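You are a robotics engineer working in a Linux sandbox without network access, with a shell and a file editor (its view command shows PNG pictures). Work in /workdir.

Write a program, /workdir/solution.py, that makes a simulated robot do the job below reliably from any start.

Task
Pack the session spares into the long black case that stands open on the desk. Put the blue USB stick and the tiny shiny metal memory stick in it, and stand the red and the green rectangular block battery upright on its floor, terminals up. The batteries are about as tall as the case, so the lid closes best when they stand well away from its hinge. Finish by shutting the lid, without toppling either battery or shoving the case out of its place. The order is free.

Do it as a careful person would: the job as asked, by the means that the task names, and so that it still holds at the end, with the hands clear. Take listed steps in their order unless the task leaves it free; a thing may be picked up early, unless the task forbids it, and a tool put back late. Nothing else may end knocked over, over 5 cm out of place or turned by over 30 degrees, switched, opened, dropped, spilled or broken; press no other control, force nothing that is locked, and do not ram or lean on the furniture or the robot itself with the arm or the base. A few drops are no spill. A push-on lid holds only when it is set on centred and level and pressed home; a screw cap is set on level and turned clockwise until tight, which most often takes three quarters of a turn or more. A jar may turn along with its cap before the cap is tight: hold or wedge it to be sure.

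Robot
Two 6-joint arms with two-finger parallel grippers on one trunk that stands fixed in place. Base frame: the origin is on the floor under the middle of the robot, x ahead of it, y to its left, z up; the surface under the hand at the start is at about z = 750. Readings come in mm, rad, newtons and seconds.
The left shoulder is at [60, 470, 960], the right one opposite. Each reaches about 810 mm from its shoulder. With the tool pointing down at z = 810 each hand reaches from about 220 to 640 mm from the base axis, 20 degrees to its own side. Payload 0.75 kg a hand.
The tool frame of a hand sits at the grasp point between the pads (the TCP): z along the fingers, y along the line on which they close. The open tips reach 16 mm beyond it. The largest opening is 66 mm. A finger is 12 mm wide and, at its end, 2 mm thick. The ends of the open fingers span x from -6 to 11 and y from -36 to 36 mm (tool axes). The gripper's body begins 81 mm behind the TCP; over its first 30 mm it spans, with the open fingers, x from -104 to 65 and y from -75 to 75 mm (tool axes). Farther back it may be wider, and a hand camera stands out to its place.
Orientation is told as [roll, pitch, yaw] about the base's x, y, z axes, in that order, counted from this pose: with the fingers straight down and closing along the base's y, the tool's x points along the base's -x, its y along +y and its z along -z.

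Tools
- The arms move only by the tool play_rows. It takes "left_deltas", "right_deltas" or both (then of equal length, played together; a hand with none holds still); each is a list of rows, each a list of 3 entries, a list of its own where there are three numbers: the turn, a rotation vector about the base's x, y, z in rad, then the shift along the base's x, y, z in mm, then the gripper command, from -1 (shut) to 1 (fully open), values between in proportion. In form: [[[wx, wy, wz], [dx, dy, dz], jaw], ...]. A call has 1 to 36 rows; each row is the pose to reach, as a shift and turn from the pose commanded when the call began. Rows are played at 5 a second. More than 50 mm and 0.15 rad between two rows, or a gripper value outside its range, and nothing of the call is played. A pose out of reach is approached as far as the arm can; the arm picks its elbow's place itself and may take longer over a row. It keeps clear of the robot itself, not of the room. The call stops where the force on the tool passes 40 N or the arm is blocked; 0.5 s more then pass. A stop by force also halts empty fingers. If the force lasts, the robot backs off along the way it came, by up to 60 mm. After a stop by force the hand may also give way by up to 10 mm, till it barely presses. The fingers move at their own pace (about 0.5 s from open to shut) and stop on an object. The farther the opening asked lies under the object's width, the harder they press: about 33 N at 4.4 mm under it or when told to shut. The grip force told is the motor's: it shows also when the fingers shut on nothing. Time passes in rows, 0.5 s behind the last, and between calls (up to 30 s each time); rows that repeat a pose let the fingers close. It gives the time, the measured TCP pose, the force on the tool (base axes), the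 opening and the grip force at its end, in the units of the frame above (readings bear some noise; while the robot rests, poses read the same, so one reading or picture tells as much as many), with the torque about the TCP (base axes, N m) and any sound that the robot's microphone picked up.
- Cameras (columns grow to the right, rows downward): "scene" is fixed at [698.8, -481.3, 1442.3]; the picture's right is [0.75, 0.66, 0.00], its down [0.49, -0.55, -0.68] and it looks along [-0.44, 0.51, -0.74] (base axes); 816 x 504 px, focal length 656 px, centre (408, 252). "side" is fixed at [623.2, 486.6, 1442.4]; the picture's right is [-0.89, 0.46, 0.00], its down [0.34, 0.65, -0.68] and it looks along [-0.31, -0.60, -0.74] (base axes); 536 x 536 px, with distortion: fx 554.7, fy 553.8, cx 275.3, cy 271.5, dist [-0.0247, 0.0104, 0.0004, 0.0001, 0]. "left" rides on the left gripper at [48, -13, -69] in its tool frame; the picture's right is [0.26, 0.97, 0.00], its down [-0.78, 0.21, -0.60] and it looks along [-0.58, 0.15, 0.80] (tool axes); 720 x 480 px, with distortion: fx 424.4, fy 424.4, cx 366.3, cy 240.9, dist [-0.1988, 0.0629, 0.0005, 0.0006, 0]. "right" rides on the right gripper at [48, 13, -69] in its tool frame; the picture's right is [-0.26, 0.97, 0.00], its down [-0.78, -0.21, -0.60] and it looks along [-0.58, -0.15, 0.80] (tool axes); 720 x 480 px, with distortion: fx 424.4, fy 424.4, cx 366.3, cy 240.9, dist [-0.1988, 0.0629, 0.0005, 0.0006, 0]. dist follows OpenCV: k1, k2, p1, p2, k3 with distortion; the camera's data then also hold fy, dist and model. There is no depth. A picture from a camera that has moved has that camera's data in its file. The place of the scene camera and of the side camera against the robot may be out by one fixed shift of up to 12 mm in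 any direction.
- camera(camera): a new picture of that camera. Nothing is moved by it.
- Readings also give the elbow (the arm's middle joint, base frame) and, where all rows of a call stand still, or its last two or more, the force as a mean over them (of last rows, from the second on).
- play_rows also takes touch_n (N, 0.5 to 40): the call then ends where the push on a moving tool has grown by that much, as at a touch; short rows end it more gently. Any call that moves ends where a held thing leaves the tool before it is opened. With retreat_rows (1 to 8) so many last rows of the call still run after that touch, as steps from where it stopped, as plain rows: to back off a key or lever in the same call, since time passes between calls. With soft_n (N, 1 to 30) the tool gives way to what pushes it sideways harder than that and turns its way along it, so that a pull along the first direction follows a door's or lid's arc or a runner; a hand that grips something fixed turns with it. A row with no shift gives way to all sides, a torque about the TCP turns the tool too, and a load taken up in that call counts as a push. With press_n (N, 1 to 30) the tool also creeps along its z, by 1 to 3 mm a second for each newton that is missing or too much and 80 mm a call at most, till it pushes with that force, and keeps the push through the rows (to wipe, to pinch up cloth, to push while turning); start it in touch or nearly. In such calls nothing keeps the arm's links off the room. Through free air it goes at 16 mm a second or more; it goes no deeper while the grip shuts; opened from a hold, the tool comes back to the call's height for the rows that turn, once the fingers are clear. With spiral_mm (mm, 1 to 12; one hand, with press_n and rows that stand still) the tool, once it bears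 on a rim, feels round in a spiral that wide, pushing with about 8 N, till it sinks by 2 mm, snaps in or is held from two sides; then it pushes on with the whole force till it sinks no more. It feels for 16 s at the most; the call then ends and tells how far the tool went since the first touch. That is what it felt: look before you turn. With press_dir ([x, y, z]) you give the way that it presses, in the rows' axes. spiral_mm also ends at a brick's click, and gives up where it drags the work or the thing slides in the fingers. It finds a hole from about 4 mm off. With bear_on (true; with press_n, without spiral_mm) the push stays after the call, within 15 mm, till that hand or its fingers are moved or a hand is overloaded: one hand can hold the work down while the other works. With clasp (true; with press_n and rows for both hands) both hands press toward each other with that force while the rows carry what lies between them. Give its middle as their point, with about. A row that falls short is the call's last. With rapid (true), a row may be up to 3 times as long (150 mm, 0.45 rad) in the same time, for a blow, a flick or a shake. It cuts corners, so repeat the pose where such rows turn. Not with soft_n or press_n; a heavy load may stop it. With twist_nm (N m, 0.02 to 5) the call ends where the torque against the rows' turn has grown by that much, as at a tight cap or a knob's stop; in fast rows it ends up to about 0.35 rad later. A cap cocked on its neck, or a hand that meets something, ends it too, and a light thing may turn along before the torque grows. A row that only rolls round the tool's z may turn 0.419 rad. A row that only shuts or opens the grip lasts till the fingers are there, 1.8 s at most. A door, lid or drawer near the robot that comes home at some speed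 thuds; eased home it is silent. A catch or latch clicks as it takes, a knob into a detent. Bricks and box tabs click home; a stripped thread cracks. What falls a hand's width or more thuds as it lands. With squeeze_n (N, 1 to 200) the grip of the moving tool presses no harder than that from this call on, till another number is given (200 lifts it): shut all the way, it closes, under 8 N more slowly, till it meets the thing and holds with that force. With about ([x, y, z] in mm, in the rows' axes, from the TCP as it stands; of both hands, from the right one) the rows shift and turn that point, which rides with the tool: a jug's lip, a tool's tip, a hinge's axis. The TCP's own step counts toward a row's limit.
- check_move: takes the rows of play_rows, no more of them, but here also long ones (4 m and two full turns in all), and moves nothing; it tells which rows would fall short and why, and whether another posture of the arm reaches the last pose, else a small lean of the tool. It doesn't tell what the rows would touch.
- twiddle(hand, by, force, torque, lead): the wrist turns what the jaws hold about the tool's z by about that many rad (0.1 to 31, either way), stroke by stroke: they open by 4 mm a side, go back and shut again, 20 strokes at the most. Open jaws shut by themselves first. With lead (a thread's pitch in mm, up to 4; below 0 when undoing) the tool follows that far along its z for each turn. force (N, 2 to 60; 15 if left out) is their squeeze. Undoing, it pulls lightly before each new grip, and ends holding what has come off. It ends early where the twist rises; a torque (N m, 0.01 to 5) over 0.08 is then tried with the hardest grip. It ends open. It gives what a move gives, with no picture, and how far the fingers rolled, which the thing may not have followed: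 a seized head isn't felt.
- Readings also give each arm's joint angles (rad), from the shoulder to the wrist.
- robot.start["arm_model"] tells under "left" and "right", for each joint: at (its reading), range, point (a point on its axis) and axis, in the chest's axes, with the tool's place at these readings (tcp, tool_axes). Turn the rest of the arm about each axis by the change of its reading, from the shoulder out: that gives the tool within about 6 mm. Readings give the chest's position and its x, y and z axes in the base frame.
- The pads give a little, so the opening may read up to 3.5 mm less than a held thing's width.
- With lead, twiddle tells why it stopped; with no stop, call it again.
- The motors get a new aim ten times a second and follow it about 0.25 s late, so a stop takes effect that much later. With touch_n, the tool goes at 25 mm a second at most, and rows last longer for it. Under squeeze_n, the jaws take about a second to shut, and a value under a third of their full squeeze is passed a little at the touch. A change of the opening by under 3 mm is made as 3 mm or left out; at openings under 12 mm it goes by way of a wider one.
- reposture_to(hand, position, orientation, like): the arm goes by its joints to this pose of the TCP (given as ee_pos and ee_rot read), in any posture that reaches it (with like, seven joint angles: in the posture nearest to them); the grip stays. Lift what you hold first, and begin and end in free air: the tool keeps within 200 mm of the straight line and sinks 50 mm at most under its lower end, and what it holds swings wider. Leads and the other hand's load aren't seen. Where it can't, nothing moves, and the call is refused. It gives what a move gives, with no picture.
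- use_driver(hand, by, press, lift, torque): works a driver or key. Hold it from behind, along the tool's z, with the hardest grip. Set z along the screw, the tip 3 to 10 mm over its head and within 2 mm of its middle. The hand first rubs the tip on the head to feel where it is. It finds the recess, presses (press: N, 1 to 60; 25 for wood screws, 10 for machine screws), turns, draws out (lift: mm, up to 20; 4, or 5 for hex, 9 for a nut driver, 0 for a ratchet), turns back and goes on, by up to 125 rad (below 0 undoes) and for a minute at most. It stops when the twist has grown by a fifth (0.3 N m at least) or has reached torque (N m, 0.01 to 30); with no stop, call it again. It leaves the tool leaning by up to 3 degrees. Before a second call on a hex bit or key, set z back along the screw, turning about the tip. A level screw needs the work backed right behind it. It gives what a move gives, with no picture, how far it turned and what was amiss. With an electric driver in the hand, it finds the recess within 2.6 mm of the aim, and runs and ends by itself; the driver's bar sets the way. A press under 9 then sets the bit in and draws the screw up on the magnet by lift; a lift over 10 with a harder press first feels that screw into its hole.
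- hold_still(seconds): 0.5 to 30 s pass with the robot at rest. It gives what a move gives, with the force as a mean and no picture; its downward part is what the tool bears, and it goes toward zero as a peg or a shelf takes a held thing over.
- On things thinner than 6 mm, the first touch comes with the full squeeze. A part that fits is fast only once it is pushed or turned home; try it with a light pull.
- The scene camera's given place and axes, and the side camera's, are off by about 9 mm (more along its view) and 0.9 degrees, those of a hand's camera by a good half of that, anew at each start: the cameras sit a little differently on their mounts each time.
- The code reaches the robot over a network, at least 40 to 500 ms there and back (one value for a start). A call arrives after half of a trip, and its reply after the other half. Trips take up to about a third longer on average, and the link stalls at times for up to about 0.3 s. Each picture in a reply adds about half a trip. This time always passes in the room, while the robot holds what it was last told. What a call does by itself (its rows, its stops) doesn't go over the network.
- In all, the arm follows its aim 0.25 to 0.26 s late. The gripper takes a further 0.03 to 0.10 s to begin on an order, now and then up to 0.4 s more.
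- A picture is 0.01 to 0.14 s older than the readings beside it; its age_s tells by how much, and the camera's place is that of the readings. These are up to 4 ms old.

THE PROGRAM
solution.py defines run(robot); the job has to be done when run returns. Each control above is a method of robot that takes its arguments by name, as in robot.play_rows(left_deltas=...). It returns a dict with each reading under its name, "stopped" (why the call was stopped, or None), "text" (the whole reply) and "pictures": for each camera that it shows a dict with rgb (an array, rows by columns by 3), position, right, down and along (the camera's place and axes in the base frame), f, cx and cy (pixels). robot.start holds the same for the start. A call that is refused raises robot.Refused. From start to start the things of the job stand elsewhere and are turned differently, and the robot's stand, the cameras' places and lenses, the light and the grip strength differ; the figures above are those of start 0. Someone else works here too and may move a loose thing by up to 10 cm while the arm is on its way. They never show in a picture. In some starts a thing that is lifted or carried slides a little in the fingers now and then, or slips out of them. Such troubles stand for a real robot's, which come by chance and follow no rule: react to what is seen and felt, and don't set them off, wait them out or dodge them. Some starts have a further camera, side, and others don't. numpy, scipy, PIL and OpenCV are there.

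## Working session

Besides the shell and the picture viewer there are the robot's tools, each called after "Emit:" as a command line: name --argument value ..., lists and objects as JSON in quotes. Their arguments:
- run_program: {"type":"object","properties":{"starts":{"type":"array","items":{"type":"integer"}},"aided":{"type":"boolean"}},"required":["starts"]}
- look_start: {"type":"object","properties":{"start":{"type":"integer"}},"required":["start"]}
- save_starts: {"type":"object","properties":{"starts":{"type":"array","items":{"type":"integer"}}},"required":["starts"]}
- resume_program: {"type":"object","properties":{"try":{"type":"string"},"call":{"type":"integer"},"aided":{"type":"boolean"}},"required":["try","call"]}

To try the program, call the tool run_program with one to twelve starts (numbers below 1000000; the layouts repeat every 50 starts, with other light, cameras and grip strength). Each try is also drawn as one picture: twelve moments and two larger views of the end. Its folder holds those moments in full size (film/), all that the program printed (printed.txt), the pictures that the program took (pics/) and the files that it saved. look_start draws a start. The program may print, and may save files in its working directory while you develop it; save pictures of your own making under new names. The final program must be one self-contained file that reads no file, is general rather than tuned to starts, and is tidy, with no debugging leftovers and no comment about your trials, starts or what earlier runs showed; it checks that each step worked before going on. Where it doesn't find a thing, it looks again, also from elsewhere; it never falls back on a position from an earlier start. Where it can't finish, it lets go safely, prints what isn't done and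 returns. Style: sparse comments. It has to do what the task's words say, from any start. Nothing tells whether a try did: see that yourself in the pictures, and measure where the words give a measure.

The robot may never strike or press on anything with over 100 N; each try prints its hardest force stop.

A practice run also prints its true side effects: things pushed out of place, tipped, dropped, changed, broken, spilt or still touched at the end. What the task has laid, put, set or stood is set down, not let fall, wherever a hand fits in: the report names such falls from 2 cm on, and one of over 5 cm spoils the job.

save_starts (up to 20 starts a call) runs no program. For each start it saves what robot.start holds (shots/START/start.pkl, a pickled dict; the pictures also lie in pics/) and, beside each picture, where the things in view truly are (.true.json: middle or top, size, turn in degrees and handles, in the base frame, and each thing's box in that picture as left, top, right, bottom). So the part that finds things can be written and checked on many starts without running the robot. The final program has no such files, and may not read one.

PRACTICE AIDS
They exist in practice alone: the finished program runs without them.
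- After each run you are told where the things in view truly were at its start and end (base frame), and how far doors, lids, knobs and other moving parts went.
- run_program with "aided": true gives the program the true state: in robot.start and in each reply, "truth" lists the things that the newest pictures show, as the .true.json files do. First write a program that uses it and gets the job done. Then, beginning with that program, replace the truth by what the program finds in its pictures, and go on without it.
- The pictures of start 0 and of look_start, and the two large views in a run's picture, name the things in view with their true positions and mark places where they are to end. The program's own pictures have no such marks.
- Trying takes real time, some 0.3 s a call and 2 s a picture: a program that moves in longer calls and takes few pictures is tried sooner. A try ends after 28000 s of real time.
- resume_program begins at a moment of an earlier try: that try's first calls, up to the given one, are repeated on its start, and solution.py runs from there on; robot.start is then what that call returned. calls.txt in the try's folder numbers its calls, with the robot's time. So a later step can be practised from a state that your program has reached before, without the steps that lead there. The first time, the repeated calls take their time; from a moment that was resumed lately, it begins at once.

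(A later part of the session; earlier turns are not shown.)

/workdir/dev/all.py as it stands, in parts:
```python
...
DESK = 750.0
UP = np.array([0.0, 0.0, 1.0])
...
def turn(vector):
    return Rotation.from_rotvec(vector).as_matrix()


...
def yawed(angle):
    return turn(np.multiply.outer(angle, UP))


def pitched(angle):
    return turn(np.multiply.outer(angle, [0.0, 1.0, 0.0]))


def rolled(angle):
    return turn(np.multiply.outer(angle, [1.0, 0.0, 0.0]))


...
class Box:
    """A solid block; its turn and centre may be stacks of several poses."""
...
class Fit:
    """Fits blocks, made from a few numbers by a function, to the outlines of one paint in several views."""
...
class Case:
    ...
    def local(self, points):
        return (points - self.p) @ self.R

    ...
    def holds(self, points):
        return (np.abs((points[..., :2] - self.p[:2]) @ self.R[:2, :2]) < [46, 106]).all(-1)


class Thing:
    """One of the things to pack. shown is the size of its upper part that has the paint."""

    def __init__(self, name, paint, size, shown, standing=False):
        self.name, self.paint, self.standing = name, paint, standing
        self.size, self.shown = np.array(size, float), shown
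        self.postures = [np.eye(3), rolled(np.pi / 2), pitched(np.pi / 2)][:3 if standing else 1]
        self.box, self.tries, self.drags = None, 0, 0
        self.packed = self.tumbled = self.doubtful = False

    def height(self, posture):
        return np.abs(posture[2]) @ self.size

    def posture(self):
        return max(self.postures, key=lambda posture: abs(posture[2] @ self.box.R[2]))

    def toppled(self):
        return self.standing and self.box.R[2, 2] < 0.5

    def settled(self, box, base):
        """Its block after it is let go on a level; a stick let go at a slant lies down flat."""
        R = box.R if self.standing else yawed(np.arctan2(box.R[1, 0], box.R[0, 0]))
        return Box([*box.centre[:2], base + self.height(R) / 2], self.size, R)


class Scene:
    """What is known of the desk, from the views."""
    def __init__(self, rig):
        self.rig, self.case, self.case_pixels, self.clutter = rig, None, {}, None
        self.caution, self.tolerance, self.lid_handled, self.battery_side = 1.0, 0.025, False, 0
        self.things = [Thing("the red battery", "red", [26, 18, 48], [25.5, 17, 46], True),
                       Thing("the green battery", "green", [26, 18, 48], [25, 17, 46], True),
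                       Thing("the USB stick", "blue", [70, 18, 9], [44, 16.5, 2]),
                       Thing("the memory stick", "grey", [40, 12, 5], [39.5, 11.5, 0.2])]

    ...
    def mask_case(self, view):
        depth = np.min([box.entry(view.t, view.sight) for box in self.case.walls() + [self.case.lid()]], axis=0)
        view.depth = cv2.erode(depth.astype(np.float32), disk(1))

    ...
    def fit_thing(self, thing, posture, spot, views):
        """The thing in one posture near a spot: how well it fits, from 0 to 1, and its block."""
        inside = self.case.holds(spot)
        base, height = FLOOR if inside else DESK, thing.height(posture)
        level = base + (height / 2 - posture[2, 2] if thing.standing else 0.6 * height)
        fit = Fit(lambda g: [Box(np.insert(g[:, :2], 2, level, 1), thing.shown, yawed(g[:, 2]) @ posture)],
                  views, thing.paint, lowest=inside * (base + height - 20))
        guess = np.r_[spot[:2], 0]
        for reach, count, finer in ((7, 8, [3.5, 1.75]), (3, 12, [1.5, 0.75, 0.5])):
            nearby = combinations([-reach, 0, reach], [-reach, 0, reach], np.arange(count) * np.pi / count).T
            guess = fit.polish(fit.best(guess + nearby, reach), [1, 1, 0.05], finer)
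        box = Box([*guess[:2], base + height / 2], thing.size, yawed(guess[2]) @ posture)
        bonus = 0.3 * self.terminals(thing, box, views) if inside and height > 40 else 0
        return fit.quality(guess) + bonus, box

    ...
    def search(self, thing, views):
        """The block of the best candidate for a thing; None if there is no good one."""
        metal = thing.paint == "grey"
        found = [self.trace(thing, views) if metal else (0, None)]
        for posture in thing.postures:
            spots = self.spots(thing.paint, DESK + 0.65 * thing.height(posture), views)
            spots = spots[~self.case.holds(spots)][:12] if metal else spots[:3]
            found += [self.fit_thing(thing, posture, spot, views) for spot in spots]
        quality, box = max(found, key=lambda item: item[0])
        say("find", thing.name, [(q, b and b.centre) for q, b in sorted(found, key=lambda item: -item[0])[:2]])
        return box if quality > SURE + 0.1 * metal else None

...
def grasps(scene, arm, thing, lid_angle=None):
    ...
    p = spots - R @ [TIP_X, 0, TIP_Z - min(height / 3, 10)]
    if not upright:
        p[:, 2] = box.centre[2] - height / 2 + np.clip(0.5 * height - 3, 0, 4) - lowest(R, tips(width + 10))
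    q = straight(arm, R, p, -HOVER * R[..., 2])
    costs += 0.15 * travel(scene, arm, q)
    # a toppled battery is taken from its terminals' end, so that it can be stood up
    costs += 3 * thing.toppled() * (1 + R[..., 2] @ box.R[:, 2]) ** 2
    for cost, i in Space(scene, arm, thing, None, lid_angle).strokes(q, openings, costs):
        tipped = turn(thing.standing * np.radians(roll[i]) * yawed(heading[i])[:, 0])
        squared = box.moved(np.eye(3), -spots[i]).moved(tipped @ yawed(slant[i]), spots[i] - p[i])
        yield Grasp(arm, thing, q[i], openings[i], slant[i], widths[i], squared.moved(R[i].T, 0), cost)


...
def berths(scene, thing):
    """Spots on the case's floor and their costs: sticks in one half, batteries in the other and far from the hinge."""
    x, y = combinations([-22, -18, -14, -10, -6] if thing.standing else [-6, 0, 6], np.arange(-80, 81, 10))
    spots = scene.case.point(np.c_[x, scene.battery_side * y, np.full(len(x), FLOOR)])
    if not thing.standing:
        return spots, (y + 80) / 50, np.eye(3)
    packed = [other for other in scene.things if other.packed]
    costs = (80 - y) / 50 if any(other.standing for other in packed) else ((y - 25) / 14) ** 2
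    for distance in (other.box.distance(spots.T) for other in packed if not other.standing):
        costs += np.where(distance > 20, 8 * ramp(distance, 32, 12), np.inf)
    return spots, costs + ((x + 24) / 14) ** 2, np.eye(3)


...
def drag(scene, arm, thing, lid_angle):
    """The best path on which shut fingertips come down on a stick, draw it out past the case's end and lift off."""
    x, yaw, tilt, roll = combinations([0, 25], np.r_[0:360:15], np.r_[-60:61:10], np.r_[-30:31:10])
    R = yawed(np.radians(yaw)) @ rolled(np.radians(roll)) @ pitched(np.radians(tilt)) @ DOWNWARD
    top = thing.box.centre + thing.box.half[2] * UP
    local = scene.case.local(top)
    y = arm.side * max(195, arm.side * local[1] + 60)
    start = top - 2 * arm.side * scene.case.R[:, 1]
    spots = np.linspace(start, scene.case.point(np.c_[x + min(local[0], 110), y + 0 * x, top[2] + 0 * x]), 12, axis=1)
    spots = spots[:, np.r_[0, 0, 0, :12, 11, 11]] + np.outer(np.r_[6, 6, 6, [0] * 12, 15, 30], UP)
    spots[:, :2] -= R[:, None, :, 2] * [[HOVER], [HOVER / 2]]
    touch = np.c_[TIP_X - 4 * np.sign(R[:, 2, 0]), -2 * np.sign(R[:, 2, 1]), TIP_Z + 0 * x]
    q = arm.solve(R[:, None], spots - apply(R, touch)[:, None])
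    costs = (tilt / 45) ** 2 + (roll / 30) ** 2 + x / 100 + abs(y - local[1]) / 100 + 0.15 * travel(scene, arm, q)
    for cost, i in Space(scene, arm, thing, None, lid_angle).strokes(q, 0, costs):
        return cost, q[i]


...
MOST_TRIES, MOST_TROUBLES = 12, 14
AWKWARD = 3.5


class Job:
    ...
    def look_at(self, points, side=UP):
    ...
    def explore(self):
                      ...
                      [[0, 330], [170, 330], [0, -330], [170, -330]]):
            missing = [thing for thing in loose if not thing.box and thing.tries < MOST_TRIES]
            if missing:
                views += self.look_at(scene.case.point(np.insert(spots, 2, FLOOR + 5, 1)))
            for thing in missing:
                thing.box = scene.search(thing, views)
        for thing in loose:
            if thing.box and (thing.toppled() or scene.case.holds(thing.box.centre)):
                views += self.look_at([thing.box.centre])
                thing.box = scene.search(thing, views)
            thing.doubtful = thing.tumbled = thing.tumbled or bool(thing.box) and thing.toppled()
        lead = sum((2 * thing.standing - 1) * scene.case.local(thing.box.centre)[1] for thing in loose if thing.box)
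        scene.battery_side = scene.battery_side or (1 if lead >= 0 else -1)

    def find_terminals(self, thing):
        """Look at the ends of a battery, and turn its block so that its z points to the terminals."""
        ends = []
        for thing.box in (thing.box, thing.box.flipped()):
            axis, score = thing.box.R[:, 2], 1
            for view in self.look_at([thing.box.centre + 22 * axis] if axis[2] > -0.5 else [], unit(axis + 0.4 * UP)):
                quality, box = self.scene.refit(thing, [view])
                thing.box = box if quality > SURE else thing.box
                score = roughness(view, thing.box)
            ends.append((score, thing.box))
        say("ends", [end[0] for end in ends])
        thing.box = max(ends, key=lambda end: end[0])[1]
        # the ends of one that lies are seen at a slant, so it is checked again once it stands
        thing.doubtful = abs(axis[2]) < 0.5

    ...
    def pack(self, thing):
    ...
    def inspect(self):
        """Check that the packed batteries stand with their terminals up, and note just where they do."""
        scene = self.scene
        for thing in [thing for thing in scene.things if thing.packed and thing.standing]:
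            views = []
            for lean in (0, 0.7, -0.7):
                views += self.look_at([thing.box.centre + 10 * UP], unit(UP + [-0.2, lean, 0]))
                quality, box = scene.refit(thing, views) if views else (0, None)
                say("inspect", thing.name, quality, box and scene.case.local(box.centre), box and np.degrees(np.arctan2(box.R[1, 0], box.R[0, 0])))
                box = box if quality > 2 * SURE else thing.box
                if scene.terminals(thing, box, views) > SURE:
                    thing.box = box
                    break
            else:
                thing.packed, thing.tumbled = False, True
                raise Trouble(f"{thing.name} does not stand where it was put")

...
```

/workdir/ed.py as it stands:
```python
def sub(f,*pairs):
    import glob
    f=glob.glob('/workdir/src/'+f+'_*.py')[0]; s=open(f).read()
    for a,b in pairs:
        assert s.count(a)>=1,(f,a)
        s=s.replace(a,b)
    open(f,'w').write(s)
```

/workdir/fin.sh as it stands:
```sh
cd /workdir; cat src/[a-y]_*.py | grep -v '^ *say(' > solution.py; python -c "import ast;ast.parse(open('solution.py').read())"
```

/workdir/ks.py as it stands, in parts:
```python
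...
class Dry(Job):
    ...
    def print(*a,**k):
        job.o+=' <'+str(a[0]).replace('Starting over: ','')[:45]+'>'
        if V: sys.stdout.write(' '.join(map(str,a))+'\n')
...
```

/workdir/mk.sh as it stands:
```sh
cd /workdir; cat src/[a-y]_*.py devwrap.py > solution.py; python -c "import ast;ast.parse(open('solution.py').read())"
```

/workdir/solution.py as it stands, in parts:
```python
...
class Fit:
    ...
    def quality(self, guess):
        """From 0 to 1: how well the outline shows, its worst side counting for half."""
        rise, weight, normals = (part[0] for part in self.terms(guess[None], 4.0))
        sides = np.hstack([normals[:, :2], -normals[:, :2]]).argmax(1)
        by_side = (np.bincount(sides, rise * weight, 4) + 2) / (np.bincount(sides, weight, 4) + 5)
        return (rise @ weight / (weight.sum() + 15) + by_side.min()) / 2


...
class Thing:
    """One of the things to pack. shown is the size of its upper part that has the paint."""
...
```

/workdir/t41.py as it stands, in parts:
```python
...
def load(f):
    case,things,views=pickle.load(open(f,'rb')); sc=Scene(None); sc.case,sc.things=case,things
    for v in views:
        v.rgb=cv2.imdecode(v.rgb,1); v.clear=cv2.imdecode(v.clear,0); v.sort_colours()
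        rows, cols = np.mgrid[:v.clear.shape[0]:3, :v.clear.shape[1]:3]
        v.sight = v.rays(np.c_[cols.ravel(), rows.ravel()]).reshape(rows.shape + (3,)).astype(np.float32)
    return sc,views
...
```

```bash
cd /workdir && grep -n "TROUBLE\|find the red\|find the green\|ends\| T block" runs/049_start506/out.txt | cut -c1-170 | head -50; echo; grep -n "inspect\|put\|lid\|down" runs/049_start518/out.txt | cut -c1-150 | tail -22
```

```text
2: 17  17s find the red battery ((0.78 [426.  142.2 774. ]) (0.33 [420.5 135.8 763. ]))
3: 17  17s find the green battery ((0.68 [559.2  84.8 774. ]) (0.68 [559.2  84.5 774. ]))
9: 18  45s      T block [ 37. 145. 774.] 59.00 0 true-est 
10: 18  45s      T block [171.  89. 774.] 100.00 0 true-est 
48: 70 146s      T block [ 39. 146. 774.] 75.00 0 true-est 
50: 71 149s      T block [ 42. 166. 831.] 75.00 1 true-est [0.6 0.7 0.5]
51: 72 154s      T block [-17.  32. 859.] 180.00 1 true-est [-2.7 -0.6 -0.4]
52: 73 155s      T block [-16.  28. 858.] 180.00 0 true-est [-3.3 -1.2 -0.9]
53: 74 156s      T block [-17.  29. 856.] 179.00 0 true-est [-2.9 -1.5 -0.1]
54: 75 157s      T block [-17.  28. 858.] 180.00 1 true-est [-2.4 -0.5 -0.6]
56: 78 161s      T block [-17.  30. 781.] 180.00 1 true-est [-2.3  0.   0.3]
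58: 79 163s      T block [-17.  29. 779.] 180.00 0 true-est [-3.  -1.7 -0.9]
65: 91 202s      T block [-17.  29. 779.] -180.00 0 true-est 
77:102 222s      T block [174.  89. 776.] 104.00 10 true-est 
80:103 225s      T block [159. 108. 834.] 103.00 10 true-est [-0.  -2.1  1.6]
83:104 228s      T block [140. 190. 759.] -11.00 90 true-est [ 47.8  -0.1 -95.6]
85:104 228s TROUBLE stopped in row 7 (left hand): the held thing left the tool; the commanded pose is now the measured one
88:107 240s      T block [-18.  29. 779.] -180.00 0 true-est 
95:127 273s find the green battery ((0.69 [530.2 186.  759. ]) (0.26 [706.  295.5 763. ]))
96:129 284s find the green battery ((0.32 [529. 179. 759.]) (0.26 [723.2 299.5 759. ]))
100:131 289s TROUBLE the green battery was not found
104:149 316s find the green battery ((0.69 [529.8 185.8 759. ]) (0.26 [723.2 300.  759. ]))
105:151 326s find the green battery ((0.68 [530.  185.8 759. ]) (0.26 [723.5 300.  759. ]))
110:158 350s ends (1 2.90)
117:167 375s      T block [139. 186. 759.] 8.00 90 true-est 
119:168 378s      T block [135. 232. 801.] 8.00 90 true-est [-5.   0.9  0.3]
120:169 383s      T block [-27. 230. 862.] -50.00 6 true-est [-4.7 -0.6  1.2]
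121:170 384s      T block [-24. 230. 858.] -50.00 7 true-est [-4.9 -0.2  1.2]
122:171 388s      T block [-23. 229. 776.] -50.00 6 true-est [-4.6 -0.5  1.7]
124:172 391s      T block [-22. 227. 774.] -50.00 0 true-est [-4.1 -0.6  0.3]
129:179 408s ends (1.96 1)
134:188 429s      T block [-22. 228. 774.] -49.00 0 true-est 
136:189 432s      T block [-18. 228. 839.] -49.00 0 true-est [-4.  -0.7 -0.1]
137:190 435s      T block [-17.  79. 860.] -90.00 0 true-est [-4.  -0.7 -1. ]
138:191 436s      T block [-13.  79. 858.] -90.00 0 true-est [-4.1 -1.3 -0.3]
140:194 440s      T block [-12.  78. 779.] -90.00 0 true-est [-3.6 -0.3 -0.8]
154:213 489s      T block [-17.  29. 779.] -180.00 0 true-est 
155:213 489s      T block [-11.  78. 779.] -90.00 0 true-est 

11: 18  54s      T (microphone case lid 115.00)
26: 37 100s down [-0.7 -1.1 -1.9] (-17.30 -16.70 6.10) 2.54 10.80
28: 38 102s put [ -0.1 -60.1 757.5]
32: 46 135s      T (microphone case lid 26.20)
34: 47 138s      T (microphone case lid 6.30)
35: 48 142s      T (microphone case lid 6.20)
45: 61 171s      T (microphone case lid 84.10)
56: 71 196s down [ 2.6 -2.7  1. ] (5.10 5.70 5.20) 2.71 16.80
58: 72 198s put [  0.  -30.1 759.5]
70: 87 234s down [ 3.1 -5.7 23.6] (-16.60 16.80 13.30) 2.66 16.40
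73: 89 237s put [-10.   30.1 779. ]
75: 94 250s inspect the red battery 0.66 [  0.5  28.5 779. ] -177.43
78: 96 255s inspect the red battery 1.10 [  9.3  29.  779. ] 179.70
94:114 293s down [ 0.9 -2.2  1.4] (-0.40 -0.40 9.00) 3.40 16.60
100:115 295s put [-18.   70.1 779. ]
107:120 309s inspect the red battery 1.02 [  8.3  31.8 779. ] 2.15
110:122 311s inspect the green battery 0.64 [-14.   69.8 779. ] -179.58
114:128 334s      T (microphone case lid 32.20)
115:129 338s      T (microphone case lid 7.90)
116:130 341s      T (microphone case lid 1.80)
119:131 345s      T (microphone case lid 1.50)
```

```bash
cd /workdir && cp -r src src_bak49 && cat > e1.py <<'E'
from ed import sub
sub('d',
('''    """One of the things to pack. shown is the size of its upper part that has the paint."""

    def __init__(self, name, paint, size, shown, standing=False):
        self.name, self.paint, self.standing = name, paint, standing
        self.size, self.shown = np.array(size, float), shown
        self.postures = [np.eye(3), rolled(np.pi / 2), pitched(np.pi / 2)][:3 if standing else 1]
''','''    """One of the things to pack. shown is the size of its painted part; of a stick, only a skin on top shows."""

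    def __init__(self, name, paint, size, shown, standing=False, skin=0.0):
        self.name, self.paint, self.standing = name, paint, standing
        self.size, self.shown, self.skin = np.array(size, float), shown, skin
        self.postures = [np.eye(3), rolled(np.pi / 2), pitched(np.pi / 2)][:3 if standing else 2]
'''),
('''    def posture(self):
        return max(self.postures, key=lambda posture: abs(posture[2] @ self.box.R[2]))
''','''    def posture(self, box=None):
        return max(self.postures, key=lambda posture: abs(posture[2] @ (box or self.box).R[2]))

    def painted(self, posture):
        """How high the middle of its paint lies in a posture, and the size of that part."""
        if self.standing:
            return self.height(posture) / 2 - posture[2, 2], self.shown
        return self.height(posture) - 0.4 * self.size[2], np.where(posture[2] > 0.5, self.skin, self.shown)
'''),
('''a stick let go at a slant lies down flat."""
        R = box.R if self.standing else yawed(np.arctan2(box.R[1, 0], box.R[0, 0]))
''','''a stick let go at a slant lies down."""
        R = box.R if self.standing else yawed(np.arctan2(box.R[1, 0], box.R[0, 0])) @ self.posture(box)
'''),
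('[25.5, 17, 46], True)','[25.5, 17, 46], standing=True)'),
('[25, 17, 46], True)','[25, 17, 46], standing=True)'),
('[44, 16.5, 2])','[44, 16.5, 7.5], skin=2)'),
('[39.5, 11.5, 0.2])','[39.5, 11.5, 4.5], skin=0.2)'),
('''        level = base + (height / 2 - posture[2, 2] if thing.standing else 0.6 * height)
        fit = Fit(lambda g: [Box(np.insert(g[:, :2], 2, level, 1), thing.shown, yawed(g[:, 2]) @ posture)],
''','''        level, shown = thing.painted(posture)
        fit = Fit(lambda g: [Box(np.insert(g[:, :2], 2, base + level, 1), shown, yawed(g[:, 2]) @ posture)],
'''),
('''        for posture in thing.postures:
            spots = self.spots(thing.paint, DESK + 0.65 * thing.height(posture), views)
            spots = spots[~self.case.holds(spots)][:12] if metal else spots[:3]
''','''        # only a stick that has been handled may lie on its edge
        for posture in thing.postures[:3 if thing.standing or thing.tries else 1]:
            spots = self.spots(thing.paint, DESK + max(0.65 * thing.height(posture), thing.painted(posture)[0]), views)
            spots = spots[~self.case.holds(spots)][:12] if metal else spots[:3 if thing.standing else 6]
'''))
sub('e',
("tipped = turn(thing.standing * np.radians(roll[i])","tipped = turn((not thin) * np.radians(roll[i])"),
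("return spots, (y + 80) / 50, np.eye(3)","return spots, (y + 80) / 50, thing.posture()"),
("top = thing.box.centre + thing.box.half[2] * UP","top = thing.box.centre + thing.height(thing.posture()) / 2 * UP"))
sub('f',
('''                views += self.look_at([thing.box.centre])
                thing.box = scene.search(thing, views)
''','''                views += self.look_at([thing.box.centre])
                thing.box = scene.search(thing, views) or (thing.box if thing.standing else None)
'''),
('''                    thing.box = box
                    break
''','''                    thing.box = box
                    thing.packed = scene.case.local(box.centre)[0] < NEAR_HINGE or thing.tries > 2
                    break
'''),
("AWKWARD = 3.5\n","AWKWARD, NEAR_HINGE = 3.5, 12.0\n"),
('"""Check that the packed batteries stand with their terminals up, and note just where they do."""','"""Check that the packed batteries stand terminals up and away from the hinge, and note just where."""'))
E
python e1.py && cat > t53.py <<'E'
exec(open('dv.py').read())
sc,V=pickle.load(open('dev/edge504.pkl','rb'))
old=sc.things; sc.things=Scene(None).things
for a,b in zip(sc.things,old): a.box=b.box; a.tries=1
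for th in sc.things[2:]:
    t=time.time(); b=sc.search(th,V); print(b.centre,b.R,time.time()-t)
E
python t53.py; cat t41.py | head -30
```

```text
find the USB stick [(np.float64(0.839327549365852), array([ 400., -161.,  759.])), (np.float64(0.33278529610767055), array([714.  , 214.25, 759.  ]))]
[ 400. -161.  759.] [[ 0.95 -0.    0.32]
 [ 0.32  0.   -0.95]
 [ 0.    1.    0.  ]] 1.5083427429199219
find the memory stick [(np.float64(0.8962716375576919), array([ 451.75, -230.5 ,  752.5 ])), (np.float64(0.8942288067927489), array([ 452.  , -230.75,  752.5 ]))]
[ 451.75 -230.5   752.5 ] [[ 1.   0.1  0. ]
 [-0.1  1.   0. ]
 [ 0.   0.   1. ]] 2.075460910797119
exec(open('dv.py').read())
def say(*a): pass
def load(f):
    case,things,views=pickle.load(open(f,'rb')); sc=Scene(None); sc.case,sc.things=case,things
    for v in views:
        v.rgb=cv2.imdecode(v.rgb,1); v.clear=cv2.imdecode(v.clear,0); v.sort_colours()
        rows, cols = np.mgrid[:v.clear.shape[0]:3, :v.clear.shape[1]:3]
        v.sight = v.rays(np.c_[cols.ravel(), rows.ravel()]).reshape(rows.shape + (3,)).astype(np.float32)
    return sc,views
def hmap(sc,k=2):
    H=(sc.clutter<0).sum(0)*CELL
    im=cv2.applyColorMap(np.uint8(np.clip(H*2,0,255)),cv2.COLORMAP_JET); im[H==0]=255
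    im=cv2.resize(im,None,fx=k,fy=k,interpolation=cv2.INTER_NEAREST)
    for b in [sc.case.body(),sc.case.lid()]+[t.box for t in sc.things if t.box]:
        c=(b.corners()[:,:2]-MAP_ORIGIN)[:,::-1]*k/6
        for i,j in EDG: cv2.line(im,tuple(np.int32(c[i])),tuple(np.int32(c[j])),(0,0,0))
    return im
def stats(sc):
    H=(sc.clutter<0).sum(0)*CELL; x,y=np.meshgrid(np.arange(100)*6+183,np.arange(173)*6-517,indexing='ij')
    L=sc.case.local(np.stack([x,y,0*x],-1)); x,y=L[...,0],L[...,1]
    free=(x<185)&(np.abs(y)<330)
    sh=np.hypot(x-235,y-185)<22; sty=(np.abs(x-210)<15)&(np.abs(y-50)<60); pad=np.hypot(x-305,y-70)<25
    return (H[free]>0).sum(),H[free].max(),int(np.median(H[sh])),(H[sty]>0).sum(),int(np.median(H[pad]))
if __name__=='__main__' and len(sys.argv)>1:
    ims=[]
    for f in sorted(glob.glob('dev/cl/*.pkl'))[int(sys.argv[1])::2]:
        sc,views=load(f); sc.map_clutter(views); print(f[7:-4],*stats(sc),flush=True)
        im=hmap(sc)[30:,40:-40].copy(); cv2.putText(im,f[7:-4].replace('_start',' '),(2,12),0,.45,(0,0,0)); cv2.imwrite(f[:-3]+'png',im)
```

```bash
cd /workdir && cat > t54.py <<'E'
import sys
k=int(sys.argv[1]); sys.argv=sys.argv[:1]
exec(open('t41.py').read())
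for f in sorted(glob.glob('dev/cl/*.pkl'))[k::2]:
    sc,views=load(f); old=sc.things; sc.things=Scene(None).things
    for v in views: sc.mask_case(v)
    o=f[7:-4]
    for th,was in list(zip(sc.things,old))[2:]:
        if not was.box: o+=' none'; continue
        for post in th.postures:
            metal=th.paint=='grey'
            spots=sc.spots(th.paint,DESK+max(.65*th.height(post),th.painted(post)[0]),views)
            spots=spots[~sc.case.holds(spots)][:12] if metal else spots[:6]
            r=[sc.fit_thing(th,post,s,views) for s in spots]
            near=[q for q,b in r if np.linalg.norm(b.centre-was.box.centre)<30]; far=[(q,*sc.case.local(b.centre)[:2]) for q,b in r if np.linalg.norm(b.centre-was.box.centre)>=30]
            o+=' | %.2f %.2f@%4.0f,%4.0f'%(max(near,default=0),*max(far,default=(0,0,0)))
    print(o,flush=True)
E
export OMP_NUM_THREADS=1; (python t54.py 0 > dev/a.txt &  python t54.py 1 > dev/b.txt; wait); cat dev/a.txt dev/b.txt
```

```text
020_start35 | 0.89 0.30@ 220, 269 | 0.16 0.34@ 206, 269 | 0.85 0.40@ 226, 394 | 0.10 0.35@ 242,-405
020_start37 | 0.89 0.24@ -51,-391 | 0.18 0.35@ 207, 269 | 0.79 0.36@ 215,   7 | 0.08 0.25@ 294, 222
020_start39 | 0.84 0.30@ 220, 268 | 0.12 0.43@ 212, 313 | 0.83 0.45@ 223, 394 | 0.24 0.42@ 210,   2
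021_start64 | 0.86 0.25@ 218, 267 | 0.29 0.35@ 207, 270 | 0.66 0.36@ 216,  10 | 0.00 0.32@ 212,   4
021_start70 | 0.91 0.27@ 223, 316 | 0.16 0.28@ 211, 314 | 0.72 0.46@ 216, 453 | -0.02 0.38@ 241,-421
021_start79 | 0.91 0.25@ 222, 316 | 0.26 0.45@ 211, 315 | 0.81 0.43@ 224, 393 | 0.08 0.24@ 204,  90
021_start89 | 0.89 0.31@ 189,-403 | 0.22 0.36@ 214, 316 | 0.92 0.46@ 221, 433 | 0.02 0.31@ 336, 220
026_start113 | 0.89 0.25@ -51,-392 | 0.20 0.29@ 211, 316 | 0.80 0.38@ 214,   9 | 0.11 0.21@ 353, 287
027_start102 | 0.88 0.33@ 217, 266 | 0.11 0.37@ 212, 308 | 0.80 0.40@ 214,   8 | 0.11 0.16@ -10,-318
027_start223 | 0.80 0.31@ 224, 316 | 0.14 0.36@ 211, 317 | 0.85 0.46@ 248,-441 | 0.16 0.42@ 240,-435
031_start176 | 0.90 0.31@ 227,-401 | 0.16 0.36@ 212, 316 | 0.79 0.53@ 223, 390 | 0.17 0.33@ 244,-426
032_start160 | 0.84 0.31@ 225,-400 | 0.13 0.36@ 213,-388 | 0.83 0.36@ 250,-428 | 0.24 0.43@ 222,-385
033_start156 | 0.85 0.28@ 218, 266 | 0.07 0.32@ 208, 268 | 0.82 0.38@ 209,  84 | 0.08 0.28@ 207,  74
033_start182 | 0.93 0.26@ -55,-391 | 0.19 0.32@ 208, 269 | 0.78 0.38@ 218, 451 | 0.08 0.35@ 239,-423
034_start137 | 0.90 0.26@ 217, 267 | 0.20 0.38@ 211, 312 | 0.85 0.37@ 212,  45 | 0.08 0.32@ 338, 220
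034_start139 | 0.88 0.31@ 217, 268 | 0.19 0.38@ 209, 305 | 0.86 0.42@ 220, 402 | 0.13 0.27@ 245,-417
034_start201 | 0.88 0.31@ 223, 313 | 0.15 0.34@ 309, 227 | 0.80 0.46@ 209, 322 | 0.27 0.41@ 242,-423
034_start203 | 0.85 0.31@ 224,-399 | 0.16 0.34@ 213,-389 | 0.81 0.37@ 213, 452 | 0.03 0.38@ 243,-405
034_start205 | 0.81 0.24@ 341, 253 | 0.00 0.33@ 206, 270 | 0.74 0.41@ 216, 393 | 0.08 0.32@ 220, 389
034_start207 | 0.86 0.25@ 219, 266 | 0.33 0.30@ 207, 268 | 0.87 0.39@ 226, 391 | 0.17 0.40@ 365, 296
044_start46 | 0.83 0.27@ 218, 267 | 0.28 0.32@ 212, 311 | 0.76 0.39@ 215,   8 | 0.22 0.29@ 305, 221
046_start323 | 0.81 0.29@ 224, 316 | 0.15 0.32@ 211, 317 | 0.84 0.47@ 252,-421 | 0.22 0.33@ 243,-406
046_start344 | 0.90 0.22@ -53,-391 | 0.15 0.39@ 212, 310 none
046_start94 | 0.82 0.24@ -53,-390 | 0.00 0.38@ 312, 313 none
048_start411 | 0.92 0.28@ 219, 266 | 0.29 0.36@ 207, 268 | 0.89 0.39@ 209,  86 | 0.32 0.31@ 205,  94
020_start36 | 0.87 0.27@ 216, 291 | 0.17 0.28@ 210, 293 | 0.87 0.37@ 214, 448 | 0.32 0.32@ 362, 238
020_start38 | 0.87 0.26@ 219, 268 | 0.12 0.27@ 215, 318 | 0.77 0.44@ 209,  88 | 0.08 0.31@ 304, 222
021_start52 | 0.83 0.34@ 225,-399 | 0.00 0.30@ 209, 300 | 0.85 0.49@ 217, 450 | 0.10 0.31@ 306, 220
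021_start68 | 0.86 0.27@ 223, 317 | 0.20 0.33@ 211, 315 | 0.86 0.52@ 203, 264 | 0.09 0.42@ 251, 376
021_start78 | 0.92 0.25@ 218, 266 | 0.18 0.35@ 208, 267 | 0.88 0.40@ 218, 450 | 0.14 0.37@ 211,   2
021_start81 | 0.82 0.23@ 240,-412 | 0.06 0.36@ 209, 286 | 0.74 0.37@ 221, 425 | 0.14 0.28@ 214, 412
025_start73 | 0.85 0.33@ 221,-403 | 0.16 0.36@ 208,-392 | 0.70 0.49@ 225, 392 | 0.18 0.33@ 240,-410
026_start123 | 0.81 0.32@ 225,-401 | 0.18 0.31@ 318, 229 | 0.83 0.41@ 217, 452 | 0.16 0.40@ 243,-438
027_start173 | 0.76 0.25@ -54,-392 | 0.20 0.27@ 210,-392 | 0.81 0.43@ 252,-426 | 0.13 0.37@ 200,-390
030_start183 | 0.86 0.25@ 226,-401 | 0.22 0.29@ 309, 314 | 0.80 0.37@ 214, 451 | 0.19 0.31@ 223,-388
031_start184 | 0.89 0.25@ -51,-392 | 0.20 0.37@ 212, 315 | 0.83 0.39@ 225, 393 | 0.14 0.22@ 196, 264
032_start178 | 0.91 0.25@ 218, 266 | 0.17 0.34@ 207, 268 | 0.82 0.47@ 224, 392 | 0.12 0.38@ 213, 421
033_start169 | 0.87 0.26@ 220, 266 | 0.07 0.40@ 213, 312 | 0.68 0.38@ 223, 452 | 0.00 0.37@ 318, 221
034_start125 | 0.91 0.31@ 216, 315 | 0.14 0.38@ 206, 268 | 0.89 0.47@ 218, 424 | 0.14 0.35@ 299, 222
034_start138 | 0.87 0.30@ 224, 316 | 0.07 0.27@ 316, 227 | 0.78 0.53@ 224, 392 | 0.07 0.22@ 220,-387
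034_start200 | 0.91 0.28@ 219, 267 | 0.26 0.42@ 213, 314 | 0.91 0.42@ 215,   9 | 0.05 0.36@ 207,  13
034_start202 | 0.86 0.23@ 218, 266 | 0.00 0.28@ 310, 227 | 0.74 0.35@ 215,   8 | 0.11 0.22@ 217, 383
034_start204 | 0.86 0.33@ 219, 301 | 0.17 0.33@ 213, 311 | 0.86 0.36@ 214,   9 | 0.15 0.28@ 206,  82
034_start206 | 0.84 0.27@ 220, 265 | 0.00 0.33@ 212, 297 | 0.85 0.44@ 228, 391 | 0.07 0.28@ 207,  77
036_start212 | 0.85 0.28@ 224, 316 | 0.00 0.27@ 211, 316 | 0.82 0.35@ 209,  88 | 0.18 0.28@ 210,  51
046_start246 | 0.86 0.25@ -65,-403 | 0.20 0.31@ 211, 311 | 0.83 0.37@ 215,   9 | 0.30 0.25@ 306, 221
046_start330 | 0.93 0.28@ 219, 267 | 0.20 0.32@ 211, 317 | 0.87 0.39@ 215,   9 | 0.27 0.32@ 209,  12
046_start346 | 0.90 0.26@ -51,-392 | 0.13 0.29@ 207, 269 | 0.74 0.40@ 214, 451 | 0.24 0.23@ 304, 221
048_start402 | 0.77 0.24@ 217, 271 | 0.00 0.29@ 208, 298 | 0.71 0.38@ 214,   9 | 0.05 0.22@ 307, 220
048_start412 | 0.86 0.26@ -53,-391 | 0.06 0.24@ 208, 283 | 0.87 0.46@ 252,-454 | 0.16 0.42@ 242,-450
```

```bash
cd /workdir && cat > e1.py <<'E'
from ed import sub
sub('d',
('''        return fit.quality(guess) + bonus, box
''','''        on_edge = not thing.standing and height > thing.size[2]
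        return fit.quality(guess) + bonus - 0.1 * on_edge, box
'''))
E
python e1.py && sh mk.sh && cat > reswrap.py <<'E'

_run2=run
_ti=Thing.__init__
def _ti2(self,*a,**k):
    _ti(self,*a,**k); self.tries=1
Thing.__init__=_ti2
class Resumed:
    def __init__(s,robot,run):
        s._r=robot; st=pickle.load(open(f'/workdir/runs/{run}/log2.pkl','rb'))[2]
        pics={c:robot.camera(camera=c)['pictures'][c] for c in st['pictures']}
        s.start=dict(st); s.start.update(robot.hold_still(seconds=0.5)); s.start['pictures']=pics
    def __getattr__(s,n): return getattr(s._r,n)
def run(robot): _run2(Resumed(robot,RESUMED))
E
cat reswrap.py >> solution.py; echo "RESUMED='049_start504'" >> solution.py; sed -n 44,52p runs/049_start504/calls.txt | cut -c1-150; ls runs | tail -3
```

```text
44 88.9 s play_rows
45 89.0 s camera
46 89.5 s camera
47 90.1 s camera
48 90.3 s camera
49 102.6 s play_rows
50 102.7 s camera
51 105.3 s play_rows
52 105.4 s camera
049_start531
049_start538
049_start542
```

Emit:
resume_program --try "049_start504" --call 48 --aided true

```text
start 504: the program ran to its end; ended at 401 s after 134 calls; force stops 0; side effects: none; picture: runs/050_start504/film.png
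truly, at the start (base frame, mm): usb stick middle [404.0, -160.0, 754.0], turned 173.0 degrees; microphone case inside top [380.0, 0.0, 755.0], turned -90.0 degrees; memory stick middle [458.0, -223.0, 752.0], turned -5.0 degrees; block battery middle [386.0, 167.0, 774.0], turned -138.0 degrees; block battery middle [472.0, 136.0, 774.0], turned 62.0 degrees; microphone case lid middle [455.0, 0.0, 848.0], turned to 115.0 degrees (shut 0.0, open 115.0); microphone case middle [380.0, 0.0, 776.0], turned -90.0 degrees; percussion shaker middle [615.0, 185.0, 805.0], turned -90.0 degrees; touch stylus middle [590.0, 50.0, 754.0], turned -85.0 degrees; cassette middle [605.0, 290.0, 755.0], turned -96.0 degrees; screen cleaning pad middle [685.0, 70.0, 764.0], turned -98.0 degrees
truly, at the end (base frame, mm): microphone case lid middle [379.0, 3.0, 806.0], turned to 1.0 degrees (shut 0.0, open 115.0); microfibre cloth middle [471.0, -549.0, 753.0], its own corners [[305.0, -379.0, 753.0], [303.0, -703.0, 754.0], [626.0, -711.0, 753.0], [628.0, -388.0, 755.0]], 100% lying open; cassette middle [605.0, 290.0, 755.0], turned -96.0 degrees; cassette middle [620.0, 420.0, 755.0], turned -86.0 degrees; mug middle [625.0, 570.0, 797.0], turned 50.0 degrees; percussion shaker middle [615.0, 185.0, 805.0], turned -90.0 degrees; green patch lead middle [699.0, -266.0, 771.0]; microphone case middle [381.0, 3.0, 776.0], turned -90.0 degrees; headphone lead middle [724.0, -352.0, 786.0]; tape stop key middle [722.0, 376.0, 795.0], slid to -0.0 (shut 0.0, open 4.0); rechargeable battery middle [700.0, 301.0, 761.0], turned 0.0 degrees
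truly, parts that move: microphone case lid turns from 0 (shut) to 115 (open) degrees: 115 at the start, 1 to 115 on the way, 1 at the end; tape stop key slides from 0 (shut) to 4 (open) mm: -0 at the start, -0 to -0 on the way, -0 at the end; tape play key slides from 0 (shut) to 4 (open) mm: -0 at the start, -0 to -0 on the way, -0 at the end; tape rewind key slides from 0 (shut) to 4 (open) mm: -0 at the start, -0 to -0 on the way, -0 at the end
```

```bash
cd /workdir && head -40 runs/050_start504/out.txt | cut -c1-170; grep -n "usb\|TROUBLE" runs/050_start504/out.txt | tail -4
```

```text
 17 110s case [378.5  -6.   -1.  115. ] 16.64
 17 110s find the red battery ((0.84 [387.2 161.  774. ]) (0.33 [379.  156.2 763. ]))
 17 110s find the green battery ((0.84 [473.  127.8 774. ]) (0.23 [467.8 119.8 763. ]))
 17 110s find the USB stick ((0.74 [ 401.5 -160.5  759. ]) (0.31 [631.2 275.  754.5]))
 17 110s find the memory stick ((0.87 [ 452.5 -230.5  752.5]) (0.86 [ 452.5 -230.8  752.5]))
 17 110s choose the USB stick True 1.00 ((2.22 1.13 right False))
 18 138s      T usb s [  20. -156.  759.] -161.00 90 true-est 
 18 138s      T memor [  78. -223.  752.] -5.00 0 true-est 
 18 138s      T block [  6. 167. 774.] -138.00 0 true-est 
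 18 138s      T block [ 92. 136. 774.] 62.00 0 true-est 
 18 138s      T (microphone case lid 115.00)
 18 138s      T (380.00 0.00 776.00 -90.00)
 19 138s confirm the USB stick 0.57 0.71
 22 142s confirm the USB stick 0.40 5.25
 27 148s at grasp [ 1.6  1.3 -2.3] 0.89 25.00
 28 156s      T usb s [  19. -156.  759.] -161.00 90 true-est 
 28 156s gap 8.50 9.00
 29 159s      T usb s [   6. -160.  824.] -161.00 90 true-est [-6.6 -2.6 -0.1]
 30 162s      T usb s [ -5. -61. 858.] 180.00 90 true-est [-6.5 -0.5  2.6]
 31 163s      T usb s [ -6. -60. 855.] -180.00 90 true-est [-6.  -1.6  1.9]
 32 164s      T usb s [ -7. -63. 851.] 180.00 91 true-est [-5.3 -1.5  2.1]
 33 165s      T usb s [ -7. -62. 852.] 180.00 90 true-est [-6.1 -1.3  2.5]
 35 165s watch 0.00 13312
 36 168s      T usb s [ -6. -60. 777.] 180.00 90 true-est [-5.7  0.1  2.3]
 36 168s down [-0.1 -0.1  1.9] (2.90 3.10 5.00) 1.31 8.50
 37 170s      T usb s [ -8. -58. 764.] 180.00 90 true-est [-7.4  1.8 -9.7]
 37 170s put [ -0.2 -60.  764. ]
 39 178s choose the memory stick True 1.00 ((1.76 0.31 right False))
 41 186s confirm the memory stick 0.88 0.25
 44 191s confirm the memory stick 0.90 0.00
 48 196s at grasp [0.1 0.2 0.3] 0.02 28.00
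 49 198s      T memor [  78. -224.  752.] -7.00 0 true-est 
 49 198s gap 11.10 12.00
 50 201s      T memor [  70. -223.  814.] -7.00 1 true-est [ 0.7 -1.5 -0. ]
 51 205s      T memor [  3. -20. 840.] -1.00 1 true-est [ 1.1 -0.6  1. ]
 52 206s      T memor [  0. -22. 839.] -1.00 0 true-est [ 0.3 -1.5  1.4]
 54 206s watch 0.00 12440
 55 210s      T memor [ -1. -21. 757.] 0.00 0 true-est [ 0.4 -0.8  0.5]
 55 210s down [-1.2 -0.2 -1. ] (6.50 8.00 6.60) 1.45 10.70
 56 211s put [ -0.2 -20.  757.5]
24: 36 168s      T usb s [ -6. -60. 777.] 180.00 90 true-est [-5.7  0.1  2.3]
26: 37 170s      T usb s [ -8. -58. 764.] 180.00 90 true-est [-7.4  1.8 -9.7]
75: 98 319s      T usb s [ -7. -58. 764.] -180.00 90 true-est [ -57.3 -288.7  -96.5]
102:123 394s      T usb s [ -7. -58. 764.] -180.00 90 true-est 
```

```bash
cd /workdir && export OMP_NUM_THREADS=1; (python ks.py plain 0:25 > dev/a.txt &  python ks.py plain 25:50 > dev/b.txt; wait); cat dev/a.txt dev/b.txt | grep -c . ; cat dev/a.txt dev/b.txt | grep '<\|Trace' | cut -c1-250; sh fin.sh; grep -n "say" solution.py; awk 'length>120' solution.py; wc -l solution.py
```

```text
50
1733 solution.py
```

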